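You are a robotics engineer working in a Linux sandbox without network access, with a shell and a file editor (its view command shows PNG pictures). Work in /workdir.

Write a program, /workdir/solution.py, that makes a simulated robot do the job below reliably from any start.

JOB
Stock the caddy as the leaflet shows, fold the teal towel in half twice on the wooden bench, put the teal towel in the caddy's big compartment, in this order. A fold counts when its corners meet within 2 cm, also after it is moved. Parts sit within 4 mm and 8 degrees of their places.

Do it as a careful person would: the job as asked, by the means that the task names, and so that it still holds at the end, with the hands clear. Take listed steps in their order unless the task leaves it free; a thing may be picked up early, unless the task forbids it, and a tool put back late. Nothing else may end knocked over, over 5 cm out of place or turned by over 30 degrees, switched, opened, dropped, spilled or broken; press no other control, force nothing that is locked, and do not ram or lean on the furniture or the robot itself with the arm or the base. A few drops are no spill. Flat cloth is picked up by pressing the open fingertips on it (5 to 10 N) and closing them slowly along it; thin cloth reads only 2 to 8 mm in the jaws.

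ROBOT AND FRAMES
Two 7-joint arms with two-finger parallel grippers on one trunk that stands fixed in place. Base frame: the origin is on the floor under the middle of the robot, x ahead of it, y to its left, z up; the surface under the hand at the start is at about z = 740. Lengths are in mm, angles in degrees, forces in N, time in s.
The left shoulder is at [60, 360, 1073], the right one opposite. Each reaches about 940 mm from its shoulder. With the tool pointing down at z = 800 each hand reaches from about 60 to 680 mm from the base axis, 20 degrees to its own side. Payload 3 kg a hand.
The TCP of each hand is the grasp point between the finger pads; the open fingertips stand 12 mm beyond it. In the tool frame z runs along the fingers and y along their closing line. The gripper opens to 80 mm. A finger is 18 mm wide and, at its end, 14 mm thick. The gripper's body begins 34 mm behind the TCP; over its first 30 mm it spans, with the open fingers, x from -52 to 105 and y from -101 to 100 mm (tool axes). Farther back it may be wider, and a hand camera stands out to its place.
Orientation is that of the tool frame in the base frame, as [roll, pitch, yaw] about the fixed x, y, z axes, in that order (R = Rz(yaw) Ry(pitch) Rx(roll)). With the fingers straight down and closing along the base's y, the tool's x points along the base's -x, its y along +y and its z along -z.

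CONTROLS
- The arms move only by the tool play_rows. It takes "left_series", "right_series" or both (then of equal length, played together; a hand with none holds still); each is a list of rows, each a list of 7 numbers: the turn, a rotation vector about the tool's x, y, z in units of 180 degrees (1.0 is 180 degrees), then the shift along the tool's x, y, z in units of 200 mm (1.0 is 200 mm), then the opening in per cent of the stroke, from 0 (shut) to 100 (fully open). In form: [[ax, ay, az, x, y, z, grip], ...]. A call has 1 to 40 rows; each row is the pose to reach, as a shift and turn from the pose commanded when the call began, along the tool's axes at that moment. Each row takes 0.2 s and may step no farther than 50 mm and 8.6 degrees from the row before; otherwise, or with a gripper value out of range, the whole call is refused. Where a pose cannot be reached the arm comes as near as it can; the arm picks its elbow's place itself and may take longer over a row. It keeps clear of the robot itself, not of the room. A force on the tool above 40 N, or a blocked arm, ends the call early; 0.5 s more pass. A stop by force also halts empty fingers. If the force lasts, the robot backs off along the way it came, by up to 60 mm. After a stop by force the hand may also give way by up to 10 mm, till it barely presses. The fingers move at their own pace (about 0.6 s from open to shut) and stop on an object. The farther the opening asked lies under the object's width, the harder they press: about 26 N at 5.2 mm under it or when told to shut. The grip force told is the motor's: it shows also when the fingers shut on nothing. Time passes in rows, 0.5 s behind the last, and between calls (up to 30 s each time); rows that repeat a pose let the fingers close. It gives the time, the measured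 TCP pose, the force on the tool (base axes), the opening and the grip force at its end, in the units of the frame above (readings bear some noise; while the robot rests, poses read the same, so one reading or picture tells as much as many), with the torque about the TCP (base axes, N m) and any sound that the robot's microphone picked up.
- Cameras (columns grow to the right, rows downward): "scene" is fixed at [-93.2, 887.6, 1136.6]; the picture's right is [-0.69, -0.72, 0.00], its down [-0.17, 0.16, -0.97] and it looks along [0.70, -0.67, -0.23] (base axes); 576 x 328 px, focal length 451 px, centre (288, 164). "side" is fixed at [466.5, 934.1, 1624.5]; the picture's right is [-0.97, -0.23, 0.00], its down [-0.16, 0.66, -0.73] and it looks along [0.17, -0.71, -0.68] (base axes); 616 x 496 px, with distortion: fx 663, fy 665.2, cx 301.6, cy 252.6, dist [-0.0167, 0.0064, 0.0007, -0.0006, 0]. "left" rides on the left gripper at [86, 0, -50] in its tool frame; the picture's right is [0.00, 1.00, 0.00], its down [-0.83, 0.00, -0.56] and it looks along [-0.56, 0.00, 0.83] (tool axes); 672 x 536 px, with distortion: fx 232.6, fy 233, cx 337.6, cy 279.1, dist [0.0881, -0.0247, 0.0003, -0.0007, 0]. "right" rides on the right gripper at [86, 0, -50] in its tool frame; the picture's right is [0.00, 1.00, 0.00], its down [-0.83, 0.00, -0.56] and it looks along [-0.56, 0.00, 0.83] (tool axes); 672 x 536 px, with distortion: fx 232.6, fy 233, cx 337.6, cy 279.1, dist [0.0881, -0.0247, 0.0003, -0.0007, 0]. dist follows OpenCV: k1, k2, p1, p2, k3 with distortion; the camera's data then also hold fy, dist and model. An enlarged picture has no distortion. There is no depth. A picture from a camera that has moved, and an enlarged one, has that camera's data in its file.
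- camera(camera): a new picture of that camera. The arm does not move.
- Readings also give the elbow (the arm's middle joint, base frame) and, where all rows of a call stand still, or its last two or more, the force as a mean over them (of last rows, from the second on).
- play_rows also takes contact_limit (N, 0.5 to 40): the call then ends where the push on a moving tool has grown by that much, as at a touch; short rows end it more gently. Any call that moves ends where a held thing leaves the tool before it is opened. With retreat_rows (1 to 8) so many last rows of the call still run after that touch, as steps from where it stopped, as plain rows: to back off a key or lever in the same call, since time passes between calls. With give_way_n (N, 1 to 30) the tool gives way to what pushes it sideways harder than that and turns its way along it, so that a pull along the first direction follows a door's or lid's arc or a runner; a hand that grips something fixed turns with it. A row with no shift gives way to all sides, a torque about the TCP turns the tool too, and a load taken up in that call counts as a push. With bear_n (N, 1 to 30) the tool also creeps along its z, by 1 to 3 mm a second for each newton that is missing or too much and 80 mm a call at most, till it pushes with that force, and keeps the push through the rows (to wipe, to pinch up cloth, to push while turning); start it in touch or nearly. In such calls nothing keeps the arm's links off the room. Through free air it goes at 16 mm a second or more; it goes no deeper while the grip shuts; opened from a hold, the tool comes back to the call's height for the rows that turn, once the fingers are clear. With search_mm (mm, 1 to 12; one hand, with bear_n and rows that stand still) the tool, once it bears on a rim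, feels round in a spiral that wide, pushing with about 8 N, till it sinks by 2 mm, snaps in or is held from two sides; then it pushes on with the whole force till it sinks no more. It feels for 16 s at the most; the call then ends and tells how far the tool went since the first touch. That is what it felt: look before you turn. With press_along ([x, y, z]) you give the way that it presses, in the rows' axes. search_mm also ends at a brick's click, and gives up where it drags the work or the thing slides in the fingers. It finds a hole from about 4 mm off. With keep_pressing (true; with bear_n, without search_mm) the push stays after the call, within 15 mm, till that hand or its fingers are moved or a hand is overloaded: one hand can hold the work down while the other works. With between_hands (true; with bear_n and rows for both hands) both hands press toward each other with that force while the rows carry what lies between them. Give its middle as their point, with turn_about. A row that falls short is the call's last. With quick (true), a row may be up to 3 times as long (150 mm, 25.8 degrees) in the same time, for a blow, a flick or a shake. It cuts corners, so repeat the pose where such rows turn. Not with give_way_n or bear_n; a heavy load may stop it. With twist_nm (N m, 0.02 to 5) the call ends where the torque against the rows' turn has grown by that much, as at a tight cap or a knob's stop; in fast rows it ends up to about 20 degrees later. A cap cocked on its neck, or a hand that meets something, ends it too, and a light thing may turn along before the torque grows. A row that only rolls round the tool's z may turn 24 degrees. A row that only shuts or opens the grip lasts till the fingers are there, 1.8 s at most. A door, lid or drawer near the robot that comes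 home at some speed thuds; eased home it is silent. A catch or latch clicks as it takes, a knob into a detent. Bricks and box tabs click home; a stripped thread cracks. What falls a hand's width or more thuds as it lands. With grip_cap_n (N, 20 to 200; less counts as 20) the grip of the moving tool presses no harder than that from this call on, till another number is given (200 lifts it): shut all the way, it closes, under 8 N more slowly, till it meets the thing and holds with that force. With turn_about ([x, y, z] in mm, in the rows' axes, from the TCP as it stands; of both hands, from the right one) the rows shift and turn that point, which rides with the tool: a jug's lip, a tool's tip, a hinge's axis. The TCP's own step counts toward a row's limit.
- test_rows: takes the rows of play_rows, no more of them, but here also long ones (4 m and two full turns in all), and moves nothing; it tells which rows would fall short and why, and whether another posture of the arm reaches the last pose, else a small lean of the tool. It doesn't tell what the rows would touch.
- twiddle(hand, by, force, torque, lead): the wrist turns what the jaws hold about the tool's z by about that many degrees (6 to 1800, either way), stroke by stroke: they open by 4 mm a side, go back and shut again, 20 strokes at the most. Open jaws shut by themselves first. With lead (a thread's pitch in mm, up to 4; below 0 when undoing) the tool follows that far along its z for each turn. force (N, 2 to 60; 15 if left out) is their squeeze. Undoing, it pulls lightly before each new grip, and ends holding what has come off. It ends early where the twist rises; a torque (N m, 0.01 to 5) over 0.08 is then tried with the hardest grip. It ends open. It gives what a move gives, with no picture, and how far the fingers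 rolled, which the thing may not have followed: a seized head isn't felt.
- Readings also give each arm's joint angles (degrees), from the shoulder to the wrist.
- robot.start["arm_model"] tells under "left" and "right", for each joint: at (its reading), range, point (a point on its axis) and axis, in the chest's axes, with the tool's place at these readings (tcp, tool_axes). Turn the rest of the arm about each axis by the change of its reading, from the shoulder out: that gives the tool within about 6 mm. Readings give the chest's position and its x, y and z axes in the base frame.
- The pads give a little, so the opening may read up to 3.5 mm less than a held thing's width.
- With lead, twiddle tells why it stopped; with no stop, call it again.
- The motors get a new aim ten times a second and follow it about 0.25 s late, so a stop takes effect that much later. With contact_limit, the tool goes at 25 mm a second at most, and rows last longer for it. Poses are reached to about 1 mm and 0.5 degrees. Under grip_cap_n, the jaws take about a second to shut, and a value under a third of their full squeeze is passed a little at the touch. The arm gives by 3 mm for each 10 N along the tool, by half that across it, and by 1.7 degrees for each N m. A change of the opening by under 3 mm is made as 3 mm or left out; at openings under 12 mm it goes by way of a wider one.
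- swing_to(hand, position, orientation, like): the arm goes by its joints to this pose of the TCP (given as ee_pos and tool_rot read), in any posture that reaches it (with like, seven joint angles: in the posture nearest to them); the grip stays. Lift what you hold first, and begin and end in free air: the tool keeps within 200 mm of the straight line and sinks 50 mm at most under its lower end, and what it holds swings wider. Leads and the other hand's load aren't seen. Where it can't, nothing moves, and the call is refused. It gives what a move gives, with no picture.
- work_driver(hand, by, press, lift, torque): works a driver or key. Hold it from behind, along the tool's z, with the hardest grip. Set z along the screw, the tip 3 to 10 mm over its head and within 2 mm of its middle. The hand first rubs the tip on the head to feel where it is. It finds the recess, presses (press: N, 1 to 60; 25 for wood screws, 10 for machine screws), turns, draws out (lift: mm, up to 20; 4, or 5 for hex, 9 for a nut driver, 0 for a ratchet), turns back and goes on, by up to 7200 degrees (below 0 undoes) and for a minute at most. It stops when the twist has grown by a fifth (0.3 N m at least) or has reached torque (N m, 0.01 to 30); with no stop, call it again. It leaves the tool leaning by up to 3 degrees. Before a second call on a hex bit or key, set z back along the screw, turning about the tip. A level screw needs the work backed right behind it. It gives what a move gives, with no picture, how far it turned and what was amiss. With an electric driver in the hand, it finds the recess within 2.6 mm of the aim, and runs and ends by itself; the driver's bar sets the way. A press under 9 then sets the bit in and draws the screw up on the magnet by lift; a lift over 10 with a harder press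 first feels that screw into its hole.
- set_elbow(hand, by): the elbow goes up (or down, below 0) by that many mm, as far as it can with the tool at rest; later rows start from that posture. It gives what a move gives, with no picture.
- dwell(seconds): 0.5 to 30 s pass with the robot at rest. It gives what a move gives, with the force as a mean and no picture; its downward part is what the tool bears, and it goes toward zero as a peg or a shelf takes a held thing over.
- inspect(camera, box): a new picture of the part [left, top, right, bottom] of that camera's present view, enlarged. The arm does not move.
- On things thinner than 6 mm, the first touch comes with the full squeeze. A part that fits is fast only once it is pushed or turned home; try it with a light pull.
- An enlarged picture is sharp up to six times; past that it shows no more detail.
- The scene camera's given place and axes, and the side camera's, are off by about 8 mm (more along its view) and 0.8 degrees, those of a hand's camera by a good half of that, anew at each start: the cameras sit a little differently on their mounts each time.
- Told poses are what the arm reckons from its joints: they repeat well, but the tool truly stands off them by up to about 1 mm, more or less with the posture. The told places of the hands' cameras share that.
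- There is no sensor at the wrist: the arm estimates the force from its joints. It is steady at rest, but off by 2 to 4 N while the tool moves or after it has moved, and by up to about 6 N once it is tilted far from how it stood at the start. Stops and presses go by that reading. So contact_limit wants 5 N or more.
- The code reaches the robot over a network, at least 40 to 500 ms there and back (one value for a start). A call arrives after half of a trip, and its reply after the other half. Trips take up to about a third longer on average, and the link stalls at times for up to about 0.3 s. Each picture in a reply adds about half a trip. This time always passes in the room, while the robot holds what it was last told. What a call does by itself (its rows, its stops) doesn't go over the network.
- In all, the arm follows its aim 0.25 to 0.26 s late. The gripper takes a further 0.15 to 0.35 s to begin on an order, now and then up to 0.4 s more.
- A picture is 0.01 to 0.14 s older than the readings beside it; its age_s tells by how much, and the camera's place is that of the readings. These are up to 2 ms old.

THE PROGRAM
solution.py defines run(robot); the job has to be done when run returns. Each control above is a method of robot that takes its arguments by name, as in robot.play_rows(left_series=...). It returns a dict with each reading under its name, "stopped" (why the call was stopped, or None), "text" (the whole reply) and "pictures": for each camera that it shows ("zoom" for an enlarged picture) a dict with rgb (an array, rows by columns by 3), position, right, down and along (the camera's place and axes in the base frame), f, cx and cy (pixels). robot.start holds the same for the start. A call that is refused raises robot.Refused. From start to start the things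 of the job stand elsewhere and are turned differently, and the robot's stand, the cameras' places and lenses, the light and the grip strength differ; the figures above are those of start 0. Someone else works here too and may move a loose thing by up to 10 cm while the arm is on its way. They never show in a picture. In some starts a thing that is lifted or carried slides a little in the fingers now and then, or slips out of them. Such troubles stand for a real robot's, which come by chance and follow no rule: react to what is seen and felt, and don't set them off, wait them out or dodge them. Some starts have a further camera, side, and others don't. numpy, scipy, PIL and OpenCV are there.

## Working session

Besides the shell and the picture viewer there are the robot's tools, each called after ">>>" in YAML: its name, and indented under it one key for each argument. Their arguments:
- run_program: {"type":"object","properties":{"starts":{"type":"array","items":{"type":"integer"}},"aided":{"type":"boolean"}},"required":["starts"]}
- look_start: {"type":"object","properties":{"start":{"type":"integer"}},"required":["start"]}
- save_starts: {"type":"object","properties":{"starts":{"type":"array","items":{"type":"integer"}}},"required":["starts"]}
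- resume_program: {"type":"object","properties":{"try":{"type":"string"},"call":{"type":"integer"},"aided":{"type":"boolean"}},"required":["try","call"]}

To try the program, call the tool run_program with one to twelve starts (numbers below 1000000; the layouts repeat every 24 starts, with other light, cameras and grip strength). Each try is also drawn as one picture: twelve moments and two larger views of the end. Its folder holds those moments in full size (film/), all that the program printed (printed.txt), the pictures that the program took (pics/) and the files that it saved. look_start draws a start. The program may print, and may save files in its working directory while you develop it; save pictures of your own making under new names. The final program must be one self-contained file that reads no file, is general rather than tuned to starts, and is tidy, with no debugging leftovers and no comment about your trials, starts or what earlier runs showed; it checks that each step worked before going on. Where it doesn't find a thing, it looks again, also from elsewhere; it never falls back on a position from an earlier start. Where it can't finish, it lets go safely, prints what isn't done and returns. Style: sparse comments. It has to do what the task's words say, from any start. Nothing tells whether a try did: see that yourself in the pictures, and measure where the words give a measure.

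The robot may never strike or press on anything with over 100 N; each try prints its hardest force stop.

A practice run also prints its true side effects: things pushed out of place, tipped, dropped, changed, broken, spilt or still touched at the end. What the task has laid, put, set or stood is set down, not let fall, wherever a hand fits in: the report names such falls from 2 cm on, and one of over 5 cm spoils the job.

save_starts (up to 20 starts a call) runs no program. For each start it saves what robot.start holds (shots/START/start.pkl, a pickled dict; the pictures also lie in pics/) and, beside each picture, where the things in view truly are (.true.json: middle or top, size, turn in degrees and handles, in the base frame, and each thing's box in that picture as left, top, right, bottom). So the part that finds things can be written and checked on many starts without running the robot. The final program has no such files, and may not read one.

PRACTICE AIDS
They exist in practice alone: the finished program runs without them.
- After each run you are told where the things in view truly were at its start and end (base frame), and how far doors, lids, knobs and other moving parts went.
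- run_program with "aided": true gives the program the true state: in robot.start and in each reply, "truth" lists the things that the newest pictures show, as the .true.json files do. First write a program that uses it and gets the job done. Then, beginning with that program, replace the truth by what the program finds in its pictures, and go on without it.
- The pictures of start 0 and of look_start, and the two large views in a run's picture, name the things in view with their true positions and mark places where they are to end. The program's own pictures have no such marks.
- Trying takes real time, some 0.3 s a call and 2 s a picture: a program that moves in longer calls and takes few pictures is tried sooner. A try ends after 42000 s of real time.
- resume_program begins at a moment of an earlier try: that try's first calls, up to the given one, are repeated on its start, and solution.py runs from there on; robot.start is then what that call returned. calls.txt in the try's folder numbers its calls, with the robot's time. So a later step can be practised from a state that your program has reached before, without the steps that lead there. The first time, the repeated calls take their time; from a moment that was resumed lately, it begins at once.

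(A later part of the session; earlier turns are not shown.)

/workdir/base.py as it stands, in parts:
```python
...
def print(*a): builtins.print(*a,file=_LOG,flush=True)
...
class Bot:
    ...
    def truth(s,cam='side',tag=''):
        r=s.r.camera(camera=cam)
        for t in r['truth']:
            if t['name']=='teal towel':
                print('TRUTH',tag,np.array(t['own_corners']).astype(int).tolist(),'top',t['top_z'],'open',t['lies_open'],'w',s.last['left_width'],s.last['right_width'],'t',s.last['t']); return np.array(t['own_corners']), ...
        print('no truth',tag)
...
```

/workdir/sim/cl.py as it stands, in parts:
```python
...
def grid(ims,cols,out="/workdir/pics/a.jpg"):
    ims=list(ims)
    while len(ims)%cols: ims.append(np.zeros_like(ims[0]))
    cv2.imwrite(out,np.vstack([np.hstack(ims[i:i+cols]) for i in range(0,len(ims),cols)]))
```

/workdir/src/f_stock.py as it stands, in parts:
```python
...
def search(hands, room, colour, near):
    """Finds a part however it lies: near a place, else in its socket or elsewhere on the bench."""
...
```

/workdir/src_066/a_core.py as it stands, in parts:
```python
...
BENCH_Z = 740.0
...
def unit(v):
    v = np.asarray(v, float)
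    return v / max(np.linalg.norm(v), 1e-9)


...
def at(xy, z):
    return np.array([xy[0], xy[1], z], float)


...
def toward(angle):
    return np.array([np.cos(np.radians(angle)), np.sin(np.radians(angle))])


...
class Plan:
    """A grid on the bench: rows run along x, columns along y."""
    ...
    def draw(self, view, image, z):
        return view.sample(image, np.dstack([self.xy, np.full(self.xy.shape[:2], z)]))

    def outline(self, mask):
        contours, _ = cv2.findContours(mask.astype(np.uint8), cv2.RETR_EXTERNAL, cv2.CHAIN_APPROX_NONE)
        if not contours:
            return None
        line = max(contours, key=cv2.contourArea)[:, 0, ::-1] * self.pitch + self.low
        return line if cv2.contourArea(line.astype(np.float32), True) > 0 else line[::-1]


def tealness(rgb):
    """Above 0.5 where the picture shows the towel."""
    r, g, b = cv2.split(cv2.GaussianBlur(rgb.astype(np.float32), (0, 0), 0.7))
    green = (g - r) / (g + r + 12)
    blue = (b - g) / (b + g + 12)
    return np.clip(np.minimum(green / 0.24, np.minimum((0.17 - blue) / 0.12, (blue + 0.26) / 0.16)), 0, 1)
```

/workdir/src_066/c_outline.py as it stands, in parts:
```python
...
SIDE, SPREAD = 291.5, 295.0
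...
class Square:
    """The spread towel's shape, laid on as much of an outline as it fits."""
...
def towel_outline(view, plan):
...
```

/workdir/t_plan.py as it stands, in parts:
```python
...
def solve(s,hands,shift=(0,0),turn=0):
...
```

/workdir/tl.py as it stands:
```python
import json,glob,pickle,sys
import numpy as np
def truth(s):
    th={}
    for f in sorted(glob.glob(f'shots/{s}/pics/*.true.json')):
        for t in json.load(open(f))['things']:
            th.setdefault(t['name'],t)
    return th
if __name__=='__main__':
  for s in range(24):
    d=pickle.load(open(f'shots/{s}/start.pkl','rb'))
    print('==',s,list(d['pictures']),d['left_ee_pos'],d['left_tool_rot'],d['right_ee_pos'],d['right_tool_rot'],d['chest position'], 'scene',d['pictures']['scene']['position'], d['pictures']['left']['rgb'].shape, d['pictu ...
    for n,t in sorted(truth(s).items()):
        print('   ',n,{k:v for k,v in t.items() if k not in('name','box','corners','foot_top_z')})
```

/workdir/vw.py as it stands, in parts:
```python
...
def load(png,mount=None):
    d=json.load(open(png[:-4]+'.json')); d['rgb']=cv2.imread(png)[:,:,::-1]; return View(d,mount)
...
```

```bash
cd /workdir && grep -v " test " runs/066_start121/log.txt | grep -B3 -A48 "SPREAD" | cut -c1-170 | head -70; cat signed.py f2pics.py t_v.py mounts.py
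```

```text
243 432.9 drag 10.0 [0,0] [[88,189,0],[75,189,1]] z 752.0 True
247 437.1   TRUTH right [[271,339,741],[280,49,741],[-14,34,737],[-18,325,726]] top 751.0 open 1.0
247 437.1 towel [129,190] 1.0 area 98.2 filled 99.2 creases 1 [21.1,16] True
247 437.1 SPREAD
249 441.0 swing right [-33,-10,16,136,41,46,42] None
250 445.1 swing left [98.2,41.8,-62.4,96.4,70,38.6,90.4] None
252 446.6   TRUTH left [[271,339,741],[280,49,741],[-14,34,737],[-18,325,726]] top 751.0 open 1.0
252 446.6 as before left 651 100.0
253 446.6   TRUTH right [[271,339,741],[280,49,741],[-14,34,737],[-18,325,726]] top 751.0 open 1.0
253 446.6 as before right 545 100.0
255 453.9 held [1.9,2.2] [3.6,1.2,4.1] [-2.1,0.2,3.8]
256 453.9   TRUTH left [[266,342,741],[278,50,741],[-12,36,761],[-19,321,767]] top 767.0 open 0.98
256 453.9 bite left 23.5
257 453.9   TRUTH right [[266,342,741],[278,50,741],[-12,36,761],[-19,321,767]] top 767.0 open 0.98
257 453.9 bite right 28.0
261 462.9   TRUTH left [[18,342,741],[11,52,753],[109,35,856],[104,320,866]] top 866.0 open 0.56
261 462.9 bite left 23.5
262 462.9   TRUTH right [[18,342,741],[11,52,753],[109,35,856],[104,320,866]] top 866.0 open 0.56
262 462.9 bite right 35.0
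263 462.9   TRUTH left [[18,342,741],[11,52,753],[109,35,856],[104,320,866]] top 866.0 open 0.56
264 462.9   TRUTH right [[18,342,741],[11,52,753],[109,35,856],[104,320,866]] top 866.0 open 0.56
264 462.9 hem [[19,344],[7,49]]
264 462.9 ends [46,319] [30.8,71.9]
270 477.7 swing left [-30,-26,-1,148,-0,57,-30] None
270 477.7 FOLD1
272 481.9   TRUTH right [[18,342,741],[6,50,742],[7,43,742],[16,337,742]] top 766.0 open 0.51
272 481.9 box [83,195] -1.8 [148,300] 97.7 way [26.9,-66.8]
277 487.0   TRUTH right [[18,342,741],[6,50,742],[7,43,742],[16,337,742]] top 766.0 open 0.51
277 487.0 drag 10.0 [-1.8,0] [[83,195,-2],[115,127,0]] z 753.9 True
281 492.6   TRUTH right [[42,277,741],[38,-14,740],[39,-21,740],[40,271,742]] top 767.0 open 0.51
281 492.6 box [112,131] -0.3 [149,298] 97.2 way [2.4,-2.9]
283 495.1   TRUTH right [[42,277,741],[38,-14,740],[39,-21,740],[40,271,742]] top 767.0 open 0.51
283 495.1 as before right 487 98.6
285 501.1 held [3] [-1.6,4.1,14]
286 501.1   TRUTH right [[42,273,741],[47,-18,757],[46,-22,765],[41,267,742]] top 773.0 open 0.48
286 501.1 bite right 42.0
291 512.0 FOLD2
293 513.6   TRUTH right [[42,273,741],[44,272,743],[52,291,742],[41,268,743]] top 774.0 open 0.27
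293 513.6 ways left [10.8,10.4,9.8,8.8,8.2]
293 513.6 ways right []
298 523.0   TRUTH right [[42,272,741],[43,273,743],[51,291,741],[41,267,743]] top 773.0 open 0.26
298 523.0 drag 9.0 [87.1,0] [[113,153,87],[164,180,180]] z 756.8 False
301 528.2   TRUTH right [[42,272,741],[43,273,743],[51,291,741],[41,267,743]] top 774.0 open 0.26
306 536.0   TRUTH right [[42,271,741],[43,273,743],[51,291,741],[41,266,743]] top 773.0 open 0.26
306 536.0 drag 9.0 [87.7,0] [[113,152,88],[164,180,180]] z 756.4 False
309 540.8   TRUTH right [[42,271,741],[43,273,743],[51,291,741],[41,267,743]] top 773.0 open 0.26
314 548.3   TRUTH right [[42,271,741],[44,273,744],[52,291,742],[41,267,743]] top 772.0 open 0.26
314 548.3 drag 9.0 [88.1,0] [[116,210,88],[76,250,0]] z 755.2 True
318 556.3   TRUTH right [[135,328,741],[136,327,743],[155,320,741],[130,328,743]] top 773.0 open 0.27
318 556.3 box [73,254] 0.6 [166,153] 91.6 way [-28.5,-5]
323 562.2   TRUTH right [[135,328,741],[136,327,743],[155,320,741],[130,328,743]] top 773.0 open 0.27
323 562.2 drag 10.0 [0.6,0] [[73,254,1],[44,250,0]] z 754.9 True
import re,sys,glob,numpy as np
def tr(l):
    m=re.search(r'TRUTH \w+ (\[\[.*\]\])',l); return np.array(eval(m.group(1)),float) if m else None
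for f in sys.argv[1:]:
    L=open(f+'/log.txt').read().splitlines()
    def last(key): 
        i=[k for k,l in enumerate(L) if key in l]; return i[-1] if i else None
    s,f2,st=last('SPREAD'),last('FOLD2'),last(' stow ')
    if st is None: continue
    before=lambda i:next(tr(l) for l in L[i::-1] if tr(l) is not None); after=lambda i:next(tr(l) for l in L[i:] if tr(l) is not None)
    c=before(s); o=np.argsort(c[:,0]); near=sorted(o[:2],key=lambda i:-c[i,1]); far=sorted(o[2:],key=lambda i:-c[i,1])
    order=[far[0],near[0],near[1],far[1]]
    def show(c,ang):
        u=np.array([np.cos(np.radians(ang)),np.sin(np.radians(ang))]); v=np.array([u[1],-u[0]]); d=c[order]-c[order[0]]
        return ' '.join('%3d/%3d'%(x[:2]@u,x[:2]@v) for x in d[1:])+' z%2d'%np.ptp(c[:,2])
    w=L[st].split(); hand=w[3]; 
    cad=[l for l in L if ' stow ' in l][-1]
    import json,pickle
    sys.path.insert(0,'.'); from tl import truth
    yaw=truth(int(f.split('start')[1])%24)['grey caddy']['yaw']; rel=float(w[7])
    end=before(len(L)-1)
    held=[l for l in L[st:] if ' held ' in l][-1].split()[3]
    print('%4s'%f.split('start')[1],'F2',show(after(f2),90),'| pre',show(before(st),0 if hand=='left' else 90),'|',hand[0],'t%3s'%w[4],'side%5d'%rel,'z',w[6].split(',')[-1][:-1],held,'| end',show(end,yaw+rel))
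exec(open('/workdir/off.py').read())
# the first survey after fold 2 in each run
ims=[]
for run in sys.argv[1:]:
    L=open(run+'/log.txt').read()
    m=re.search(r'(\d+) +\S+ FOLD2\n *(\d+)',L)
    if not m: continue
    n=int(m.group(2)); calls=open(run+'/calls.txt').read().splitlines()
    k=sum('camera' in c for c in calls[:n])
    fs=sorted(f for f in glob.glob(run+'/pics/*.png') if not f.split('/')[-1].startswith('000'))
    f=fs[k-1]; ms=re.findall(r'mount (\[.*?\])',L); v=load(f,np.array(eval(ms[0])))
    o=towel_outline(v,Plan((400,-700),(1000,400),1.0))
    im,_=topdown(v,o.middle,100,100/130,745); im=np.ascontiguousarray(im[::-1,::-1][:260,:260]); cv2.putText(im,run[5:8]+' '+run.split('start')[1]+' c%d'%len(o.creases),(3,14),0,0.5,(0,0,255),1); ims.append(im)
grid(ims,7)
exec(open('/workdir/off.py').read())
# t_v.py cols run:pic[:radius] ... top-down crops centred on the towel
ims=[]
for a in sys.argv[2:]:
    run,pic,*r=a.split(':'); f=glob.glob(f'runs/{run}/pics/{pic}_*.png')[0]; hand=f[:-4].split('_')[-1]
    log=open(f'runs/{run}/log.txt').read(); ms=re.findall(r'mount (\[.*?\])',log); m=np.array(eval(ms[0 if hand=='right' else -1])) if ms else None
    v=load(f,m); o=towel_outline(v,Plan((400,-700),(1000,400),2.0)); rad=float(r[0]) if r else 165
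    im,_=topdown(v,o.middle,rad,rad/230,745); im=np.ascontiguousarray(im[::-1,::-1][:460,:460]); cv2.putText(im,a[4:],(3,14),0,0.5,(0,0,255),1); ims.append(im)
grid(ims,int(sys.argv[1]))
import glob,json
M={}
for f in sorted(glob.glob('runs/*/log.txt')):
    ms=[l.split() for l in open(f) if ' mount [' in l and float(l.split()[-1])<60]
    if len(ms)>=2 and int(f[5:8])>=44:
        try: M[round(sum(json.load(open(f[:-7]+'pics/000_scene.json'))['position']),1)]=(eval(ms[0][3]),eval(ms[1][3]))
        except FileNotFoundError: pass
print('MOUNTS =',M)
```

```bash
cd /workdir && python3 signed.py runs/066_* runs/060_* 2>&1 | head -40; ls runs/066_start121/pics | tail -30 | tr '\n' ' '
```

```text
 121 F2  -5/  0  18/  9   0/  2 z 2 | pre  -5/  1  20/  8   1/  2 z 2 | l t 15 side -180 z 797 [4.1] | end  10/ 10  27/ 10   6/  8 z 3
 122 F2   2/  0   1/ -3   0/ -3 z 5 | pre   3/  1   3/ -3   0/ -3 z 4 | l t  0 side    0 z 779 [6.2] | end   7/  3   7/  0   2/ -1 z 4
 124 F2  -2/  0   8/  1  -4/  2 z 5 | pre  -4/  0   6/  1  -6/  2 z 5 | r t-18 side -180 z 797 [4.7] | end   6/  5  10/  1   2/  0 z 5
 126 F2  -3/ -1   7/  0   1/ -4 z 6 | pre  -3/ -1   6/  0   1/ -3 z 6 | l t  0 side    0 z 779 [6.9] | end   6/  7   9/  6   3/  4 z 6
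 127 F2  -4/ -1   4/  2  -7/  2 z 7 | pre  -4/ -1   3/  4  -8/  3 z 6 | l t  0 side    0 z 779 [7] | end   2/  4   5/  4  -2/  6 z 6
 128 F2  -2/ -1   5/ -1  -1/ -4 z 4 | pre  -2/  0   5/ -1  -1/ -4 z 4 | r t-18 side    0 z 781 [5] | end   3/  2   6/  1   1/ -1 z 5
 130 F2   3/ -2   8/ -1   2/ -4 z 8 | pre   3/ -1   7/ -1   1/ -4 z 8 | r t-18 side    0 z 781 [4.9] | end   7/  2   8/  2   4/ -1 z 7
 132 F2  -3/  3   5/  1   1/  0 z 5 | pre  -3/  3   5/  2   1/  0 z 5 | l t  0 side -180 z 780 [6.5] | end   1/  6   5/  2   1/  4 z 5
 134 F2  -2/  0   4/  0  -6/  0 z 5 | pre  -2/  0   4/  0  -6/  0 z 5 | r t-18 side    0 z 781 [5.1] | end   9/  4  11/  3   3/  1 z 5
 137 F2  -5/  0  10/  1   0/  1 z 8 | pre  -5/  0  11/  1   0/  1 z 7 | r t  0 side  180 z 780 [5.5] | end   1/  7   6/  3   1/  4 z 8
 101 F2  -3/ 19  -3/  5 -12/  4 z30 | pre  -3/ 21   0/  6 -10/  3 z20 | r t-18 side  168 z 782 [6.7] | end   7/-33   8/-39 -28/-53 z 3
 107 F2  -1/  0   1/  2  -1/  0 z 4 | pre   0/  1   1/  2  -1/  0 z 4 | r t-18 side -180 z 797 [6.6] | end   4/  0   4/  0  -1/-10 z 5
 109 F2  -6/  2  10/ -2  -2/ -6 z 5 | pre  -6/  1  10/ -2  -2/ -6 z 5 | l t  0 side    0 z 779 [6.5] | end   1/  8   9/  2  -4/ -1 z 4
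 111 F2  -2/ -1   5/  0  -8/ -2 z 4 | pre  -2/ -1   5/  0  -8/ -2 z 3 | r t  0 side  180 z 780 [6.6] | end   6/  2  11/  2   0/ -2 z 5
 114 F2   6/ -2   6/ -2   0/ -6 z 4 | pre   5/ -2   6/ -2   0/ -6 z 4 | r t  0 side -180 z 780 [4.9] | end   8/  0   9/  0   0/ -8 z 5
 115 F2   0/ -2   3/ -2  -3/  2 z 8 | pre   0/ -1   2/ -2  -4/ -3 z 5 | l t  0 side -180 z 780 [6.2] | end   7/  5   9/  3   3/  3 z 5
 116 F2  -4/  0   6/  0 -76/ 71 z12 | pre  -4/ -2   7/ -2 -74/ 72 z10 | l t  0 side -180 z 780 [7.2] | end   8/  8  11/  5   0/  0 z 5
 118 F2  -4/  3   0/  0  -8/  2 z 6 | pre  -3/  4   1/  0  -8/  2 z 6 | l t  0 side    0 z 779 [4.6] | end   2/  7   5/  3   0/  8 z 5
 119 F2   3/ -4   6/ -2  -2/ -5 z 5 | pre   4/ -3   7/ -2  -2/ -5 z 5 | r t-18 side  180 z 797 [6.2] | end   7/ -3   8/ -3   0/ -8 z 4
  96 F2  -3/ -1   0/ -2 -10/ -5 z 5 | pre  -3/ -2   0/ -2 -11/ -5 z 6 | l t  0 side    0 z 779 [4.6] | end   2/  5   8/ 12   4/ 22 z 5
  99 F2  -7/ -1   3/  1  -7/ -3 z 4 | pre  -6/ -1   3/  0  -7/ -5 z 4 | r t-18 side -180 z 797 [6.4] | end   1/  5   8/  6   0/  4 z 3
335_right.json 335_right.png 341_right.json 341_right.png 344_right.json 344_right.png 349_right.json 349_right.png 352_right.json 352_right.png 357_right.json 357_right.png 362_right.json 362_right.png 367_right.json 367_right.png 371_right.json 371_right.png 373_right.json 373_right.png 394_left.json 394_left.png 397_left.json 397_left.png 400_left.json 400_left.png 403_left.json 403_left.png 409_left.json 409_left.png 
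```

```bash
cd /workdir && ls runs/066_start121/pics/*.png | tail -28 | xargs -n1 basename | tr '\n' ' '; python3 t_v.py 4 066_start121:335 066_start121:341 066_start121:349:110 066_start121:357:110 066_start121:362:110 066_start121:367:110 066_start121:371:110 066_start121:373:110
```

```text
292_left.png 293_right.png 296_left.png 297_right.png 301_left.png 302_right.png 303_left.png 304_right.png 313_right.png 318_right.png 322_right.png 324_right.png 328_right.png 335_right.png 341_right.png 344_right.png 349_right.png 352_right.png 357_right.png 362_right.png 367_right.png 371_right.png 373_right.png 394_left.png 397_left.png 400_left.png 403_left.png 409_left.png 
```

View /workdir/pics/a.jpg

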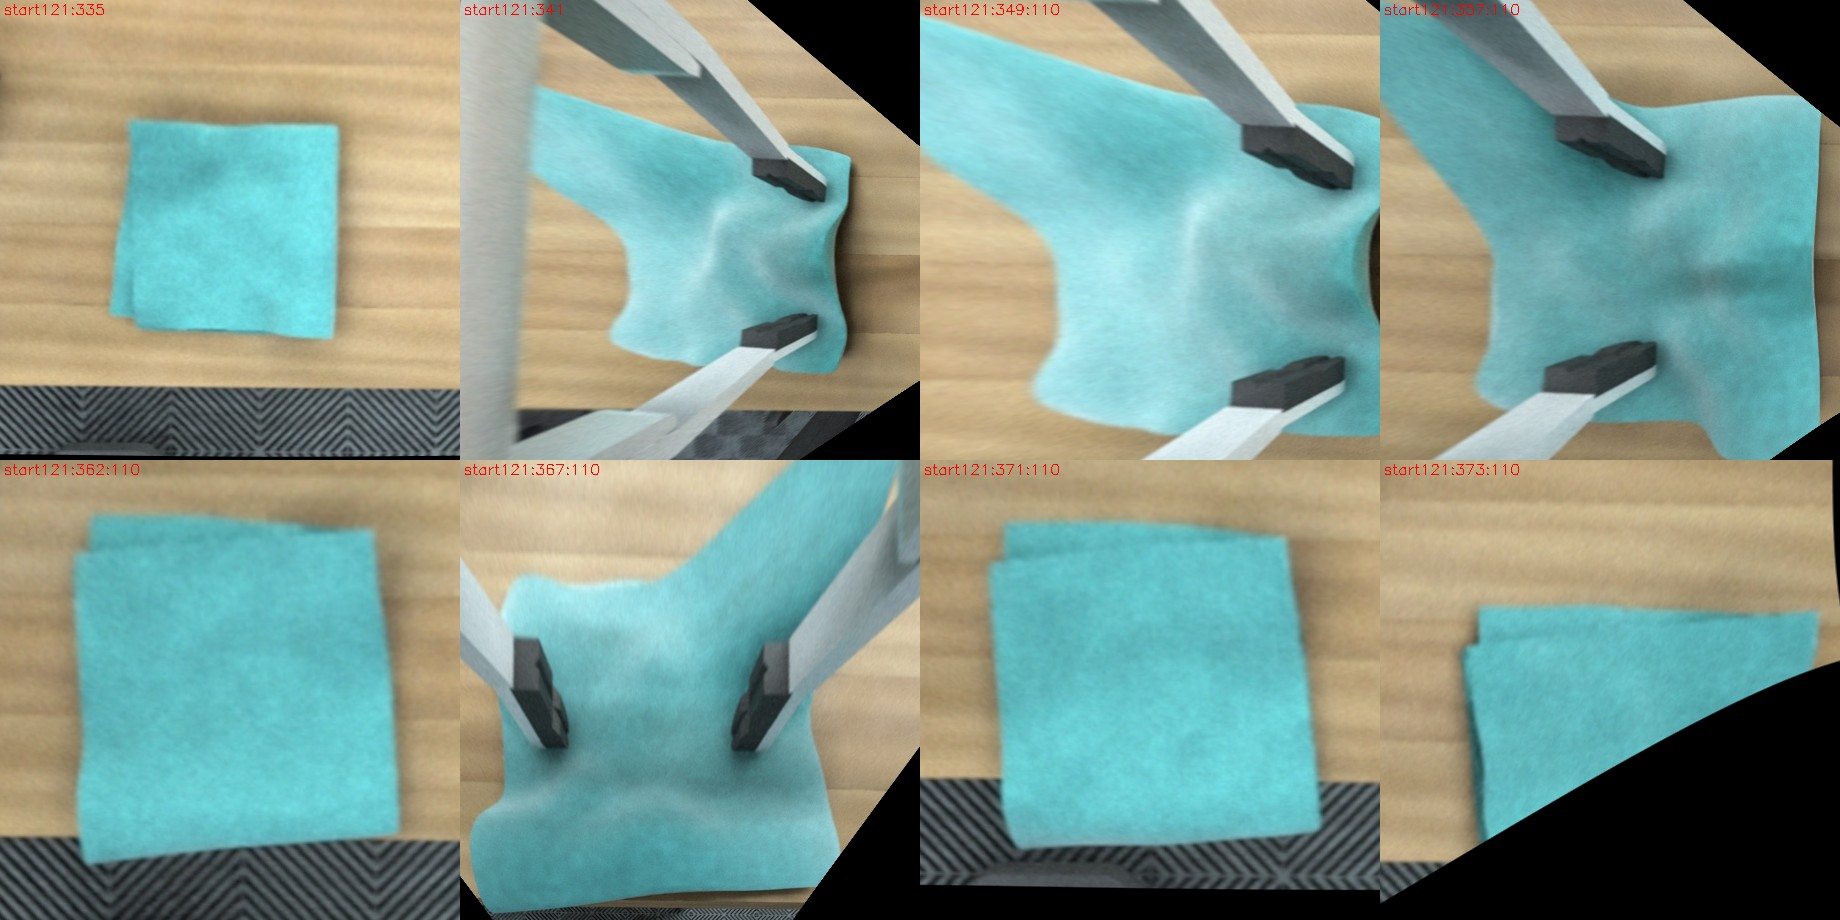

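```bash
cd /workdir && cat src/c_outline.py; cat off.py
```

```text
# ---------------------------------------------------------------- the towel's outline

SIDE, SPREAD = 291.5, 295.0


def resample(line, step=2.0):
    closed = np.vstack([line, line[:1]])
    closed = ndimage.gaussian_filter1d(closed[:-1].astype(float), 1.5, axis=0, mode="wrap")
    closed = np.vstack([closed, closed[:1]])
    s = np.r_[0, np.cumsum(np.linalg.norm(np.diff(closed, axis=0), axis=1))]
    t = np.arange(0, s[-1], step)
    return np.column_stack([np.interp(t, s, closed[:, 0]), np.interp(t, s, closed[:, 1])])


def fit_line(points):
    middle = points.mean(0)
    way = np.linalg.svd(points - middle, full_matrices=False)[2][0]
    way = way if way @ (points[-1] - points[0]) > 0 else -way
    return middle, way, float(np.abs((points - middle) @ leftward(way)).max())


def crossing(p, u, q, v):
    return p + u * ((q - p) @ leftward(v)) / (u @ leftward(v))


class Outline:
    """The towel's outline on the bench, counterclockwise, a point every 2 mm."""

    def __init__(self, line):
        self.points = resample(line)
        self.area = float(cv2.contourArea(self.points.astype(np.float32)))
        m = cv2.moments(self.points.astype(np.float32))
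        self.middle = np.array([m["m10"], m["m01"]]) / max(m["m00"], 1e-6)

    def run(self, index, start, end):
        """The points from `start` to `end` mm along the outline, counted from a point."""
        steps = np.arange(start // 2, end // 2, 1 if end > start else -1).astype(int)
        return self.points[(index + steps) % len(self.points)]

    def depth(self, p):
        return cv2.pointPolygonTest(self.points.astype(np.float32), (float(p[0]), float(p[1])), True)

    def straight(self, index, side):
        """How far an edge runs on from a corner without a kink."""
        length = 40
        while length < 320:
            if fit_line(self.run(index, side * 6, side * (length + 10)))[2] > 3 + 0.035 * length:
                break
            if fit_line(self.run(index, side * (length - 30), side * (length + 10)))[2] > 3.5:
                break
            length += 6
        return length

    def corners(self):
        """Sharp corners between straight edges, the likeliest true corner first."""
        p = self.points
        ahead, behind = np.roll(p, -9, 0) - p, p - np.roll(p, 9, 0)
        bend = np.degrees(np.arctan2(behind[:, 0] * ahead[:, 1] - behind[:, 1] * ahead[:, 0], (ahead * behind).sum(1)))
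        found = []
        for i in np.flatnonzero((bend > 50) & (bend == ndimage.maximum_filter1d(bend, 17, mode="wrap"))):
            (pa, ua, ra), (pb, ub, rb) = fit_line(self.run(i, 6, 36)), fit_line(self.run(i, -6, -36))
            angle = np.degrees(np.arccos(np.clip(ua @ ub, -1, 1)))
            if not 35 < angle < 135:
                continue
            tip = crossing(pa, ua, pb, ub)
            edges = {side: self.straight(i, side) for side in (1, -1)}
            doubt = abs(angle - 85) / 15 + dist(tip, p[i]) / 3 + (ra + rb) / 2
            score = (min(max(edges.values()), 120) + min(min(edges.values()), 120)) / 50 - doubt
            found.append(dict(index=i, tip=tip, inward=unit(ua + ub), angle=angle, edges=edges, score=score))
        return sorted(found, key=lambda c: -c["score"])

    def corner_near(self, xy, within=25):
        tips = [c["tip"] for c in self.corners() if dist(c["tip"], xy) < within]
        return min(tips, key=lambda tip: dist(tip, xy), default=None)


class Square:
    """The spread towel's shape, laid on as much of an outline as it fits."""

    def __init__(self, outline, bench):
        points = outline.points[(outline.points > bench + 6).all(1)]

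        def gaps(x):
            return np.abs((points - x[:2]) @ about("z", x[2])[:2, :2]).max(1) - SPREAD / 2

        def guesses(angle):
            axes = about("z", angle)[:2, :2]
            middles = np.array([(points @ axes).min(0) + SPREAD / 2, (points @ axes).max(0) - SPREAD / 2])
            return [np.r_[axes @ (u, v), angle] for u in middles[:, 0] for v in middles[:, 1]]

        def support(x):
            gap = gaps(x)
            return np.exp(-(gap / 4) ** 2).sum() - (gap > 8).sum()

        x = max((x for angle in range(-45, 45) for x in guesses(angle)), key=support)
        x = least_squares(gaps, x, loss="cauchy", f_scale=2).x
        self.middle, self.yaw = x[:2], x[2]
        grid = np.mgrid[-1:1:29j, -1:1:29j].reshape(2, -1).T * (SPREAD / 2 - 5) @ about("z", self.yaw)[:2, :2].T + self.middle
        grid = grid[(grid > bench + 6).all(1)]
        self.bare = grid[[outline.depth(p) < 0 for p in grid]]
        self.filled = 1 - len(self.bare) / max(len(grid), 1)

    def toward(self, angle, far):
        return self.middle + far * toward(self.yaw + angle)


class Box:
    """The rectangle round a folded towel; its size counts along the axes nearest to x and y."""

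    def __init__(self, outline):
        self.yaw = wrap(4 * cv2.minAreaRect(outline.points.astype(np.float32))[2]) / 4
        axes = about("z", self.yaw)[:2, :2]
        low, high = np.percentile(outline.points @ axes, (3, 97), axis=0)
        self.middle, self.size = axes @ (low + high) / 2, high - low
        self.filled = outline.area / self.size.prod()

    def point(self, ahead, left):
        return self.middle + about("z", self.yaw)[:2, :2] @ (self.size * (ahead, left) / 2)

    def folds(self):
        """How many neat folds give this shape; 0 for any other shape."""
        if self.filled < 0.88 or not 136 < self.size[0] < 168:
            return 0
        return 1 if 278 < self.size[1] < 312 else 2 if 136 < self.size[1] < 170 else 0


def towel_outline(view, plan):
    mask = plan.draw(view, tealness(view.rgb), BENCH_Z + 2) > 0.4
    line = plan.outline(cv2.morphologyEx(mask.astype(np.uint8), cv2.MORPH_OPEN, np.ones((3, 3), np.uint8)))
    if line is None or cv2.contourArea(line.astype(np.float32)) < 4000:
        return None
    outline = Outline(line)
    inner = ndimage.binary_erosion(ndimage.binary_closing(mask, iterations=4), iterations=7).astype(np.float32)
    light = np.log(plan.draw(view, view.rgb[..., :2].sum(2, np.float32), BENCH_Z + 2) + 10) * inner
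    fine, broad = (cv2.GaussianBlur(light, (0, 0), r) / (cv2.GaussianBlur(inner, (0, 0), r) + 1e-6) for r in (3, 11))
    outline.creases = plan.xy[::10, ::10][((np.abs(fine - broad) > 0.04) & (inner > 0))[::10, ::10]]
    return outline
exec(open('/workdir/vw.py').read())
from tl import truth
import pickle,os
np.set_printoptions(precision=2,suppress=True,linewidth=170)
def cal(run,hand='left'):
    f=f'runs/{run}/cal_{hand}.pkl'
    if not os.path.exists(f):
        s=int(run.split('start')[1])%24; T=truth(s); c=Caddy(T['grey caddy']['centre'],T['grey caddy']['yaw'])
        fs=sorted(glob.glob(f'runs/{run}/pics/*_{hand}.png'))[2:6]
        m,c,miss=find_mount([load(x) for x in fs],c); pickle.dump((m,c.xy,c.yaw),open(f,'wb'))
    m,xy,yaw=pickle.load(open(f,'rb')); return m,Caddy(xy,yaw)
def tcp(v):
    A=np.array([[0,1,0],[-0.83,0,-0.56],[-0.56,0,0.83]],float).T; A=Rotation.from_matrix(A).as_matrix()
    R=v.told_axes@A.T; return To(v.told_at-R@CAMERA_AT,R)
def edge_off(v,p,n,span=2.5):
    t=np.arange(-span,span+.01,.05); prof=v.sample(cv2.GaussianBlur(v.rgb.astype(np.float32),(0,0),.6),(p+t[:,None]*n)[None])[0]
    g=ndimage.gaussian_filter1d(np.linalg.norm(np.gradient(prof,axis=0),axis=1),5); return t[g.argmax()]
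def zoom(v,c,r,lines=(),size=500):
    Z=size/(2*r); M=np.array([[Z,0,-(c[0]-r)*Z],[0,Z,-(c[1]-r)*Z]]); im=cv2.warpAffine(v.rgb[:,:,::-1].copy(),M,(size,size),flags=cv2.INTER_CUBIC)
    for l in lines:
        for q in (v.project(l)-c+r)*Z:
            if np.abs(q).max()<5000: cv2.circle(im,tuple(np.round(q*8).astype(int)),9,(255,0,255),-1,cv2.LINE_AA,3)
    return im
```

```bash
cd /workdir && cat vw.py | head -20; cat > t_hem.py <<'EOF'
exec(open('/workdir/off.py').read())
def tr(l):
    m=re.search(r'TRUTH \w+ (\[\[.*\]\])',l); return np.array(eval(m.group(1)),float) if m else None
def pic_at(run,n):
    calls=open(run+'/calls.txt').read().splitlines()
    k=sum('camera' in c for c in calls[:n])
    fs=sorted(f for f in glob.glob(run+'/pics/*.png') if not f.split('/')[-1].startswith('000'))
    return fs[k-1]
if __name__=='__main__':
  for run in sys.argv[1:]:
    T=open(run+'/log.txt').read(); L=T.splitlines()
    for i,l in enumerate(L):
        if 'SPREAD' not in l or 'TRUTH' in l: continue
        n=int(l.split()[0]); ms=re.findall(r'mount (\[.*?\])',T); v=load(pic_at(run,n),np.array(eval(ms[0])))
        c=tr(L[i-2]); mid=np.array(eval(L[i-1].split()[3]))
        b=truth(int(run.split('start')[1])%24)['wooden bench']['top']; corner=np.array([b[0]-415.,b[1]-625.])
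        o=towel_outline(v,Plan(corner-80,corner+(560,600))); s=Square(o,corner)
        off=(s.middle-corner)-mid
        near=c[np.argsort(c[:,0])[:2]]; near=near[np.argsort(-near[:,1])]
        est=np.array([s.toward(a,SPREAD/2**.5)-corner for a in (135,-135)])
        band=o.points[(o.points[:,0]>corner[0]-2)&(o.points[:,0]<corner[0]+14)]-corner
        ys=np.array([band[band[:,1]>s.middle[1]-corner[1],1].mean(),band[band[:,1]<s.middle[1]-corner[1],1].mean()])
        f1=next((tr(x) for x in L[next((k for k in range(i,len(L)) if 'FOLD1' in L[k]),len(L)):] if tr(x) is not None),None)
        o_=np.argsort(c[:,0]); nr=sorted(o_[:2],key=lambda i:-c[i,1]); fr=sorted(o_[2:],key=lambda i:-c[i,1])
        print(run[5:],'off',np.round(off),'sq-true y',np.round(est[:,1]-near[:,1]),'band-true',np.round(ys-near[:,1]),'w',round(ys[0]-ys[1]),'true w',near[0,1]-near[1,1],'| top-bottom',None if f1 is None else (f1[nr]-f1[fr])[:,:2].tolist())
EOF
python3 t_hem.py runs/066_* runs/060_* 2>&1 | head -40
```

```text
import glob,json,re,sys
exec("".join(open(f).read() for f in sorted(glob.glob('/workdir/src/*.py'))))
def load(png,mount=None):
    d=json.load(open(png[:-4]+'.json')); d['rgb']=cv2.imread(png)[:,:,::-1]; return View(d,mount)
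def grid(ims,cols,out='pics/a.jpg'):
    ims=list(ims)
    while len(ims)%cols: ims.append(np.zeros_like(ims[0]))
    cv2.imwrite(out,np.vstack([np.hstack(ims[i:i+cols]) for i in range(0,len(ims),cols)]),[cv2.IMWRITE_JPEG_QUALITY,90])
def topdown(v,c,r,pitch=1.0,z=742):
    pl=Plan(np.array(c[:2])-r,np.array(c[:2])+r,pitch); im=pl.draw(v,v.rgb,z)[:,:,::-1].copy()
    return im,(lambda p:tuple(int(round(x)) for x in ((np.array(p[:2])-pl.low)/pitch)[::-1]))
066_start121 off [6. 6.] sq-true y [15. 11.] band-true [16.  9.] w 298 true w 291.0 | top-bottom [[-2.0, -5.0], [1.0, -7.0]]
066_start122 off [5. 5.] sq-true y [2. 3.] band-true [4. 2.] w 297 true w 295.0 | top-bottom [[0.0, 2.0], [-2.0, 2.0]]
066_start124 off [5. 4.] sq-true y [7. 8.] band-true [-27.   6.] w 262 true w 296.0 | top-bottom [[0.0, -4.0], [-3.0, -2.0]]
066_start126 off [4. 5.] sq-true y [7. 6.] band-true [7. 5.] w 296 true w 294.0 | top-bottom [[-2.0, -3.0], [0.0, 1.0]]
066_start127 off [3. 4.] sq-true y [7. 6.] band-true [-49.  87.] w 158 true w 294.0 | top-bottom [[-2.0, -4.0], [-2.0, -2.0]]
066_start128 off [4. 3.] sq-true y [6. 2.] band-true [ 5. 47.] w 249 true w 291.0 | top-bottom [[-1.0, -1.0], [-1.0, 2.0]]
066_start130 off [5. 5.] sq-true y [5. 5.] band-true [6. 6.] w 295 true w 295.0 | top-bottom [[-1.0, 3.0], [0.0, 2.0]]
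066_start132 off [5. 6.] sq-true y [8. 5.] band-true [8. 5.] w 295 true w 292.0 | top-bottom [[2.0, -3.0], [0.0, 2.0]]
066_start134 off [11.  6.] sq-true y [8. 5.] band-true [8. 6.] w 294 true w 292.0 | top-bottom [[-293.0, 4.0], [-289.0, -2.0]]
066_start134 off [4. 5.] sq-true y [8. 5.] band-true [7. 5.] w 294 true w 292.0 | top-bottom [[0.0, -4.0], [-1.0, -4.0]]
066_start137 off [4. 4.] sq-true y [8. 5.] band-true [7. 5.] w 293 true w 292.0 | top-bottom [[0.0, -5.0], [0.0, -3.0]]
060_start101 off [3. 5.] sq-true y [3. 5.] band-true [4. 5.] w 296 true w 296.0 | top-bottom [[17.0, -2.0], [-1.0, 2.0]]
060_start107 off [5. 6.] sq-true y [5. 4.] band-true [6. 3.] w 296 true w 294.0 | top-bottom [[1.0, 0.0], [0.0, 4.0]]
060_start109 off [5. 6.] sq-true y [10.  9.] band-true [9. 7.] w 296 true w 294.0 | top-bottom [[0.0, -7.0], [0.0, -2.0]]
060_start111 off [5. 4.] sq-true y [4. 3.] band-true [5. 2.] w 296 true w 294.0 | top-bottom [[-2.0, -2.0], [-1.0, 2.0]]
060_start114 off [6. 6.] sq-true y [3. 4.] band-true [4. 5.] w 296 true w 296.0 | top-bottom [[-2.0, 6.0], [0.0, 2.0]]
060_start115 off [4. 4.] sq-true y [2. 3.] band-true [4. 2.] w 298 true w 296.0 | top-bottom [[-2.0, -1.0], [0.0, 0.0]]
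060_start116 off [5. 5.] sq-true y [9. 6.] band-true [8. 6.] w 295 true w 292.0 | top-bottom [[-1.0, -4.0], [-1.0, 0.0]]
060_start118 off [4. 6.] sq-true y [8. 5.] band-true [-28.   4.] w 260 true w 292.0 | top-bottom [[5.0, -4.0], [-4.0, -2.0]]
060_start119 off [5. 4.] sq-true y [3. 4.] band-true [5. 3.] w 298 true w 296.0 | top-bottom [[-4.0, 4.0], [-1.0, 2.0]]
060_start96 off [4. 6.] sq-true y [8. 7.] band-true [9. 7.] w 297 true w 294.0 | top-bottom [[-2.0, -3.0], [0.0, 1.0]]
060_start99 off [3. 5.] sq-true y [9. 5.] band-true [8. 6.] w 294 true w 291.0 | top-bottom [[-2.0, -7.0], [-1.0, 9.0]]
```

```bash
cd /workdir && for r in runs/066_* runs/060_*; do grep -B8 FOLD2 $r/log.txt | grep -v " test " | awk -v r=${r:5} '/ box /{b=$4" "$5" "$6} /TRUTH/{t[n++]=$5} / held /{h=$4" "$5} END{if(h)print r,h,t[0]}'; done; python3 - <<'EOF'
import sys; sys.argv=['x']
exec(open('/workdir/t_hem.py').read().split("if __name__")[0])
ims=[]
for run in ['runs/066_start121','runs/066_start137','runs/066_start124','runs/066_start122']:
    L=open(run+'/log.txt').read().splitlines(); i=max(k for k,l in enumerate(L) if 'FOLD2' in l)
    n=[int(l.split()[0]) for l in L[i-7:i] if 'as before' in l or 'bite' in l]
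    for k in n: ims.append(cv2.imread(pic_at(run,k))[100:536,100:572])
grid(ims,4)
EOF
```

```text
066_start121 [3] [-1.6,4.1,14] [[42,277,741],[38,-14,740],[39,-21,740],[40,271,742]]
066_start122 [2.8] [-4.4,1.6,13] [[40,-16,737],[38,-14,739],[45,279,743],[45,277,741]]
066_start124 [4.3] [-2.7,1.5,5.4] [[45,-20,735],[41,270,743],[41,276,741],[47,-16,734]]
066_start126 [2.9] [1.4,-0.7,6] [[46,274,741],[46,-18,732],[46,-18,734],[44,271,742]]
066_start127 [4.4] [1.9,0.1,2] [[46,-20,737],[43,271,743],[44,275,741],[47,-18,736]]
066_start128 [2.8] [0.4,2.9,6.4] [[43,273,741],[43,-19,732],[42,-18,735],[41,272,742]]
066_start130 [2.7] [-3.3,0.8,8.7] [[42,-16,727],[42,-18,734],[44,274,743],[45,271,741]]
066_start132 [2.7] [-2.5,3.1,10.4] [[45,275,741],[43,-17,732],[43,-17,735],[48,272,743]]
066_start134 [3] [2.3,2.6,11.2] [[41,-20,739],[43,274,743],[43,278,741],[42,-16,738]]
066_start137 [4.4] [0.1,1.4,4.9] [[50,-21,741],[44,270,743],[44,275,741],[49,-17,735]]
060_start101 [2.9] [-0.6,2.7,5.4] [[9,66,743],[43,356,745],[26,358,742],[9,64,741]]
060_start107 [2.9] [0.3,2.4,6.5] [[14,323,743],[13,324,741],[12,28,741],[13,32,743]]
060_start109 [2.9] [3.3,2.5,9.4] [[6,324,743],[16,28,741],[16,26,742],[6,317,744]]
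060_start111 [3.8] [-1.6,3.4,10.3] [[19,364,744],[15,69,741],[14,71,743],[17,362,745]]
060_start114 [2.7] [0.2,-1.2,8.3] [[15,32,741],[15,35,743],[19,327,743],[21,321,741]]
060_start115 [2.9] [-2.1,1.7,12.6] [[40,280,741],[40,-13,739],[40,-13,740],[38,280,743]]
060_start116 [4.1] [-2.3,4.1,7.1] [[7,324,744],[3,30,742],[2,30,743],[6,320,745]]
060_start118 [3.1] [-2.6,7.3,13.6] [[40,-12,745],[43,278,744],[38,282,741],[43,-10,743]]
060_start119 [3] [-0.6,3.3,11.1] [[21,31,741],[20,32,742],[22,326,742],[26,322,741]]
060_start96 [3.4] [0.5,0.2,14.7] [[21,323,741],[18,28,741],[18,29,743],[19,320,742]]
060_start99 [4.1] [-1.4,3,5.4] [[32,320,741],[24,28,747],[23,37,753],[30,313,742]]
```

View /workdir/pics/a.jpg

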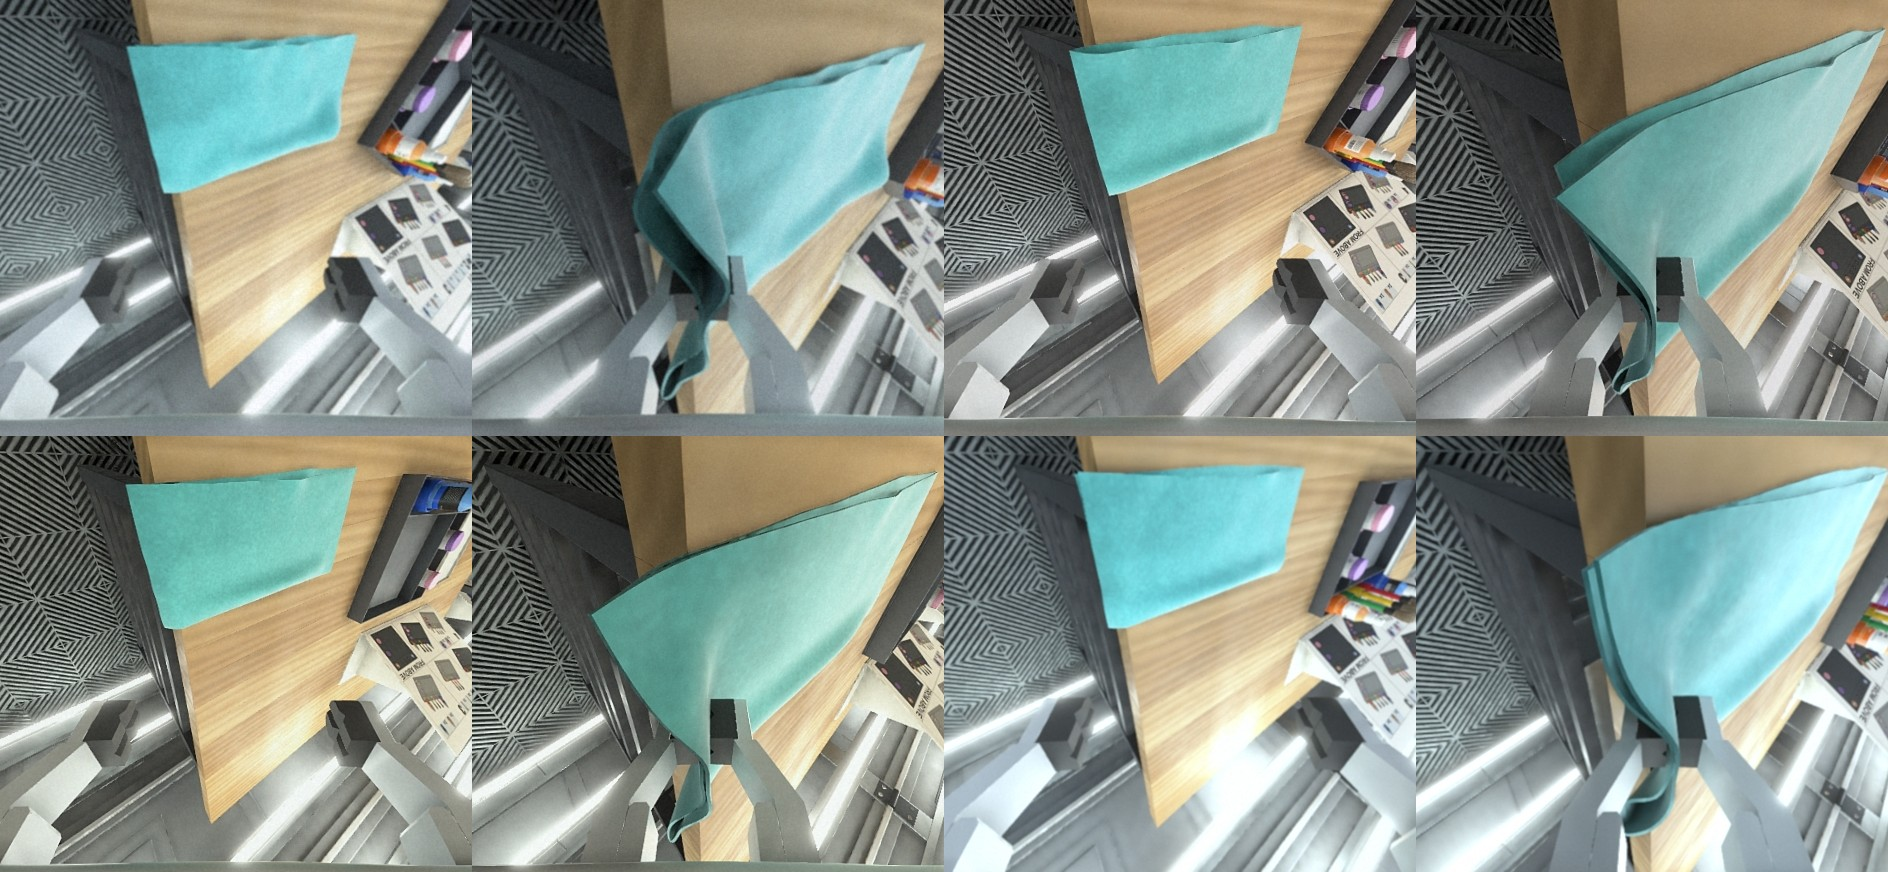

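```bash
cd /workdir && cat > t_hem2.py <<'EOF'
exec(open('/workdir/t_hem.py').read().split("if __name__")[0])
def tip_ray(v,guess,side):
    plan=Plan(guess-70,guess+70,0.7)
    line=plan.outline(plan.draw(v,tealness(v.rgb),BENCH_Z-4)>0.4)
    p=line[(line@(-1,side)).argmax()]
    return v.eye,unit(at(p,BENCH_Z-4)-v.eye)
def meet(rays):
    A=[np.eye(3)-np.outer(d,d) for e,d in rays]
    p=np.linalg.solve(sum(A),sum(a@e for a,(e,d) in zip(A,rays)))
    return p,max(np.linalg.norm(a@(p-e)) for a,(e,d) in zip(A,rays))
for run in sys.argv[1:]:
    T=open(run+'/log.txt').read(); L=T.splitlines()
    for i,l in enumerate(L):
        if 'SPREAD' not in l or 'TRUTH' in l: continue
        n=int(l.split()[0]); ms=re.findall(r'mount (\[.*?\])',T); M={'right':np.array(eval(ms[0])),'left':np.array(eval(ms[-1]))}
        v=load(pic_at(run,n),M['right'])
        c=tr(L[i-2]); mid=np.array(eval(L[i-1].split()[3]))
        b=truth(int(run.split('start')[1])%24)['wooden bench']['top']; corner=np.array([b[0]-415.,b[1]-625.])
        o=towel_outline(v,Plan(corner-80,corner+(560,600))); s=Square(o,corner)
        corner=s.middle-mid
        ab=[x.split() for x in L[i:i+10] if 'as before' in x][:2]
        if len(ab)<2: continue
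        o_=np.argsort(c[:,0]); nr=sorted(o_[:2],key=lambda i:-c[i,1]); fr=sorted(o_[2:],key=lambda i:-c[i,1])
        hang=next((tr(L[k-1]) for k in range(i,len(L)) if ' hem ' in L[k]),None)
        out=[]
        for w,side,k in zip(ab,(1,-1),nr):
            g=s.toward(135*side,SPREAD/2**.5); vh=load(pic_at(run,int(w[0])),M[w[4]])
            p,e=meet([tip_ray(v,g,side),tip_ray(vh,g,side)]); p=p-np.r_[corner,0]
            out.append('%s e%.1f sq%3d tri%3d'%(np.round(p-c[k]).astype(int),e,round(hang[k][1]-(g-corner)[1]) if hang is not None else 99,round(hang[k][1]-p[1]) if hang is not None else 99))
        print(run[5:],' | '.join(out))
EOF
python3 t_hem2.py runs/066_* runs/060_* 2>&1 | head -40
```

```text
066_start121 [ 4 12 -4] e7.6 sq-14 tri-17 | [-3 -1  1] e3.4 sq -4 tri  2
066_start122 [ 0  4 -2] e0.7 sq -3 tri -9 | [ 0 -4 -4] e1.6 sq  7 tri  9
066_start124 [1 2 1] e0.5 sq -9 tri -8 | [-1  3  4] e1.6 sq  2 tri  3
066_start126 [-1  3 -2] e0.6 sq -6 tri -7 | [ 0 -1  4] e0.9 sq  4 tri  6
066_start127 [ 2  8 -1] e4.2 sq-10 tri-15 | [-1  0 -3] e0.4 sq  2 tri  4
066_start128 [  5   8 -12] e4.3 sq -8 tri-13 | [ 3 -2 -3] e1.4 sq  4 tri  5
066_start130 [-1  4 -6] e2.1 sq -6 tri-10 | [-1 -1 -2] e0.0 sq  7 tri  8
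066_start132 [0 1 2] e0.6 sq -8 tri -7 | [ 1 -2 -2] e1.6 sq  6 tri  7
066_start134 [-7  0 -1] e1.9 sq -6 tri -4 | [-6 -2 -2] e0.3 sq  5 tri  6
066_start134 [2 2 2] e0.0 sq -7 tri -6 | [ 2 -3  0] e1.0 sq  4 tri  7
066_start137 [ 1  5 -1] e0.3 sq -9 tri-10 | [-1  2  4] e0.7 sq  1 tri  0
060_start101 [ 1  7 -9] e5.1 sq -5 tri-13 | [-2  1  0] e0.4 sq  4 tri  3
060_start107 [ 0  2 -1] e0.2 sq -1 tri -4 | [ 0 -1  0] e0.3 sq  7 tri  6
060_start109 [ 1  3 -1] e0.8 sq -8 tri -7 | [ 1 -1 -2] e1.1 sq  1 tri  5
060_start111 [-2  2 -2] e1.1 sq -5 tri -7 | [ 0 -4 -1] e1.5 sq  5 tri  8
060_start114 [0 1 0] e0.8 sq -3 tri -7 | [-1 -4 -3] e1.6 sq  8 tri 10
060_start115 [-1  3 -4] e0.7 sq -3 tri -9 | [-1 -4 -5] e2.0 sq  7 tri  9
060_start116 [-1  4  0] e0.5 sq -6 tri -6 | [-2  0  1] e1.5 sq  3 tri  4
060_start118 [ 0  7 -3] e3.1 sq -7 tri-11 | [-1 -2 -1] e0.2 sq  4 tri  6
060_start119 [ 0  4 -3] e0.2 sq -4 tri -9 | [ 0 -1  0] e0.2 sq  6 tri  7
060_start96 [ 2  3 -1] e0.8 sq -6 tri -7 | [ 5 -1 -1] e0.8 sq  4 tri  6
060_start99 [ 1  5 -2] e0.4 sq-12 tri-12 | [-1  0  0] e0.4 sq  9 tri 10
```

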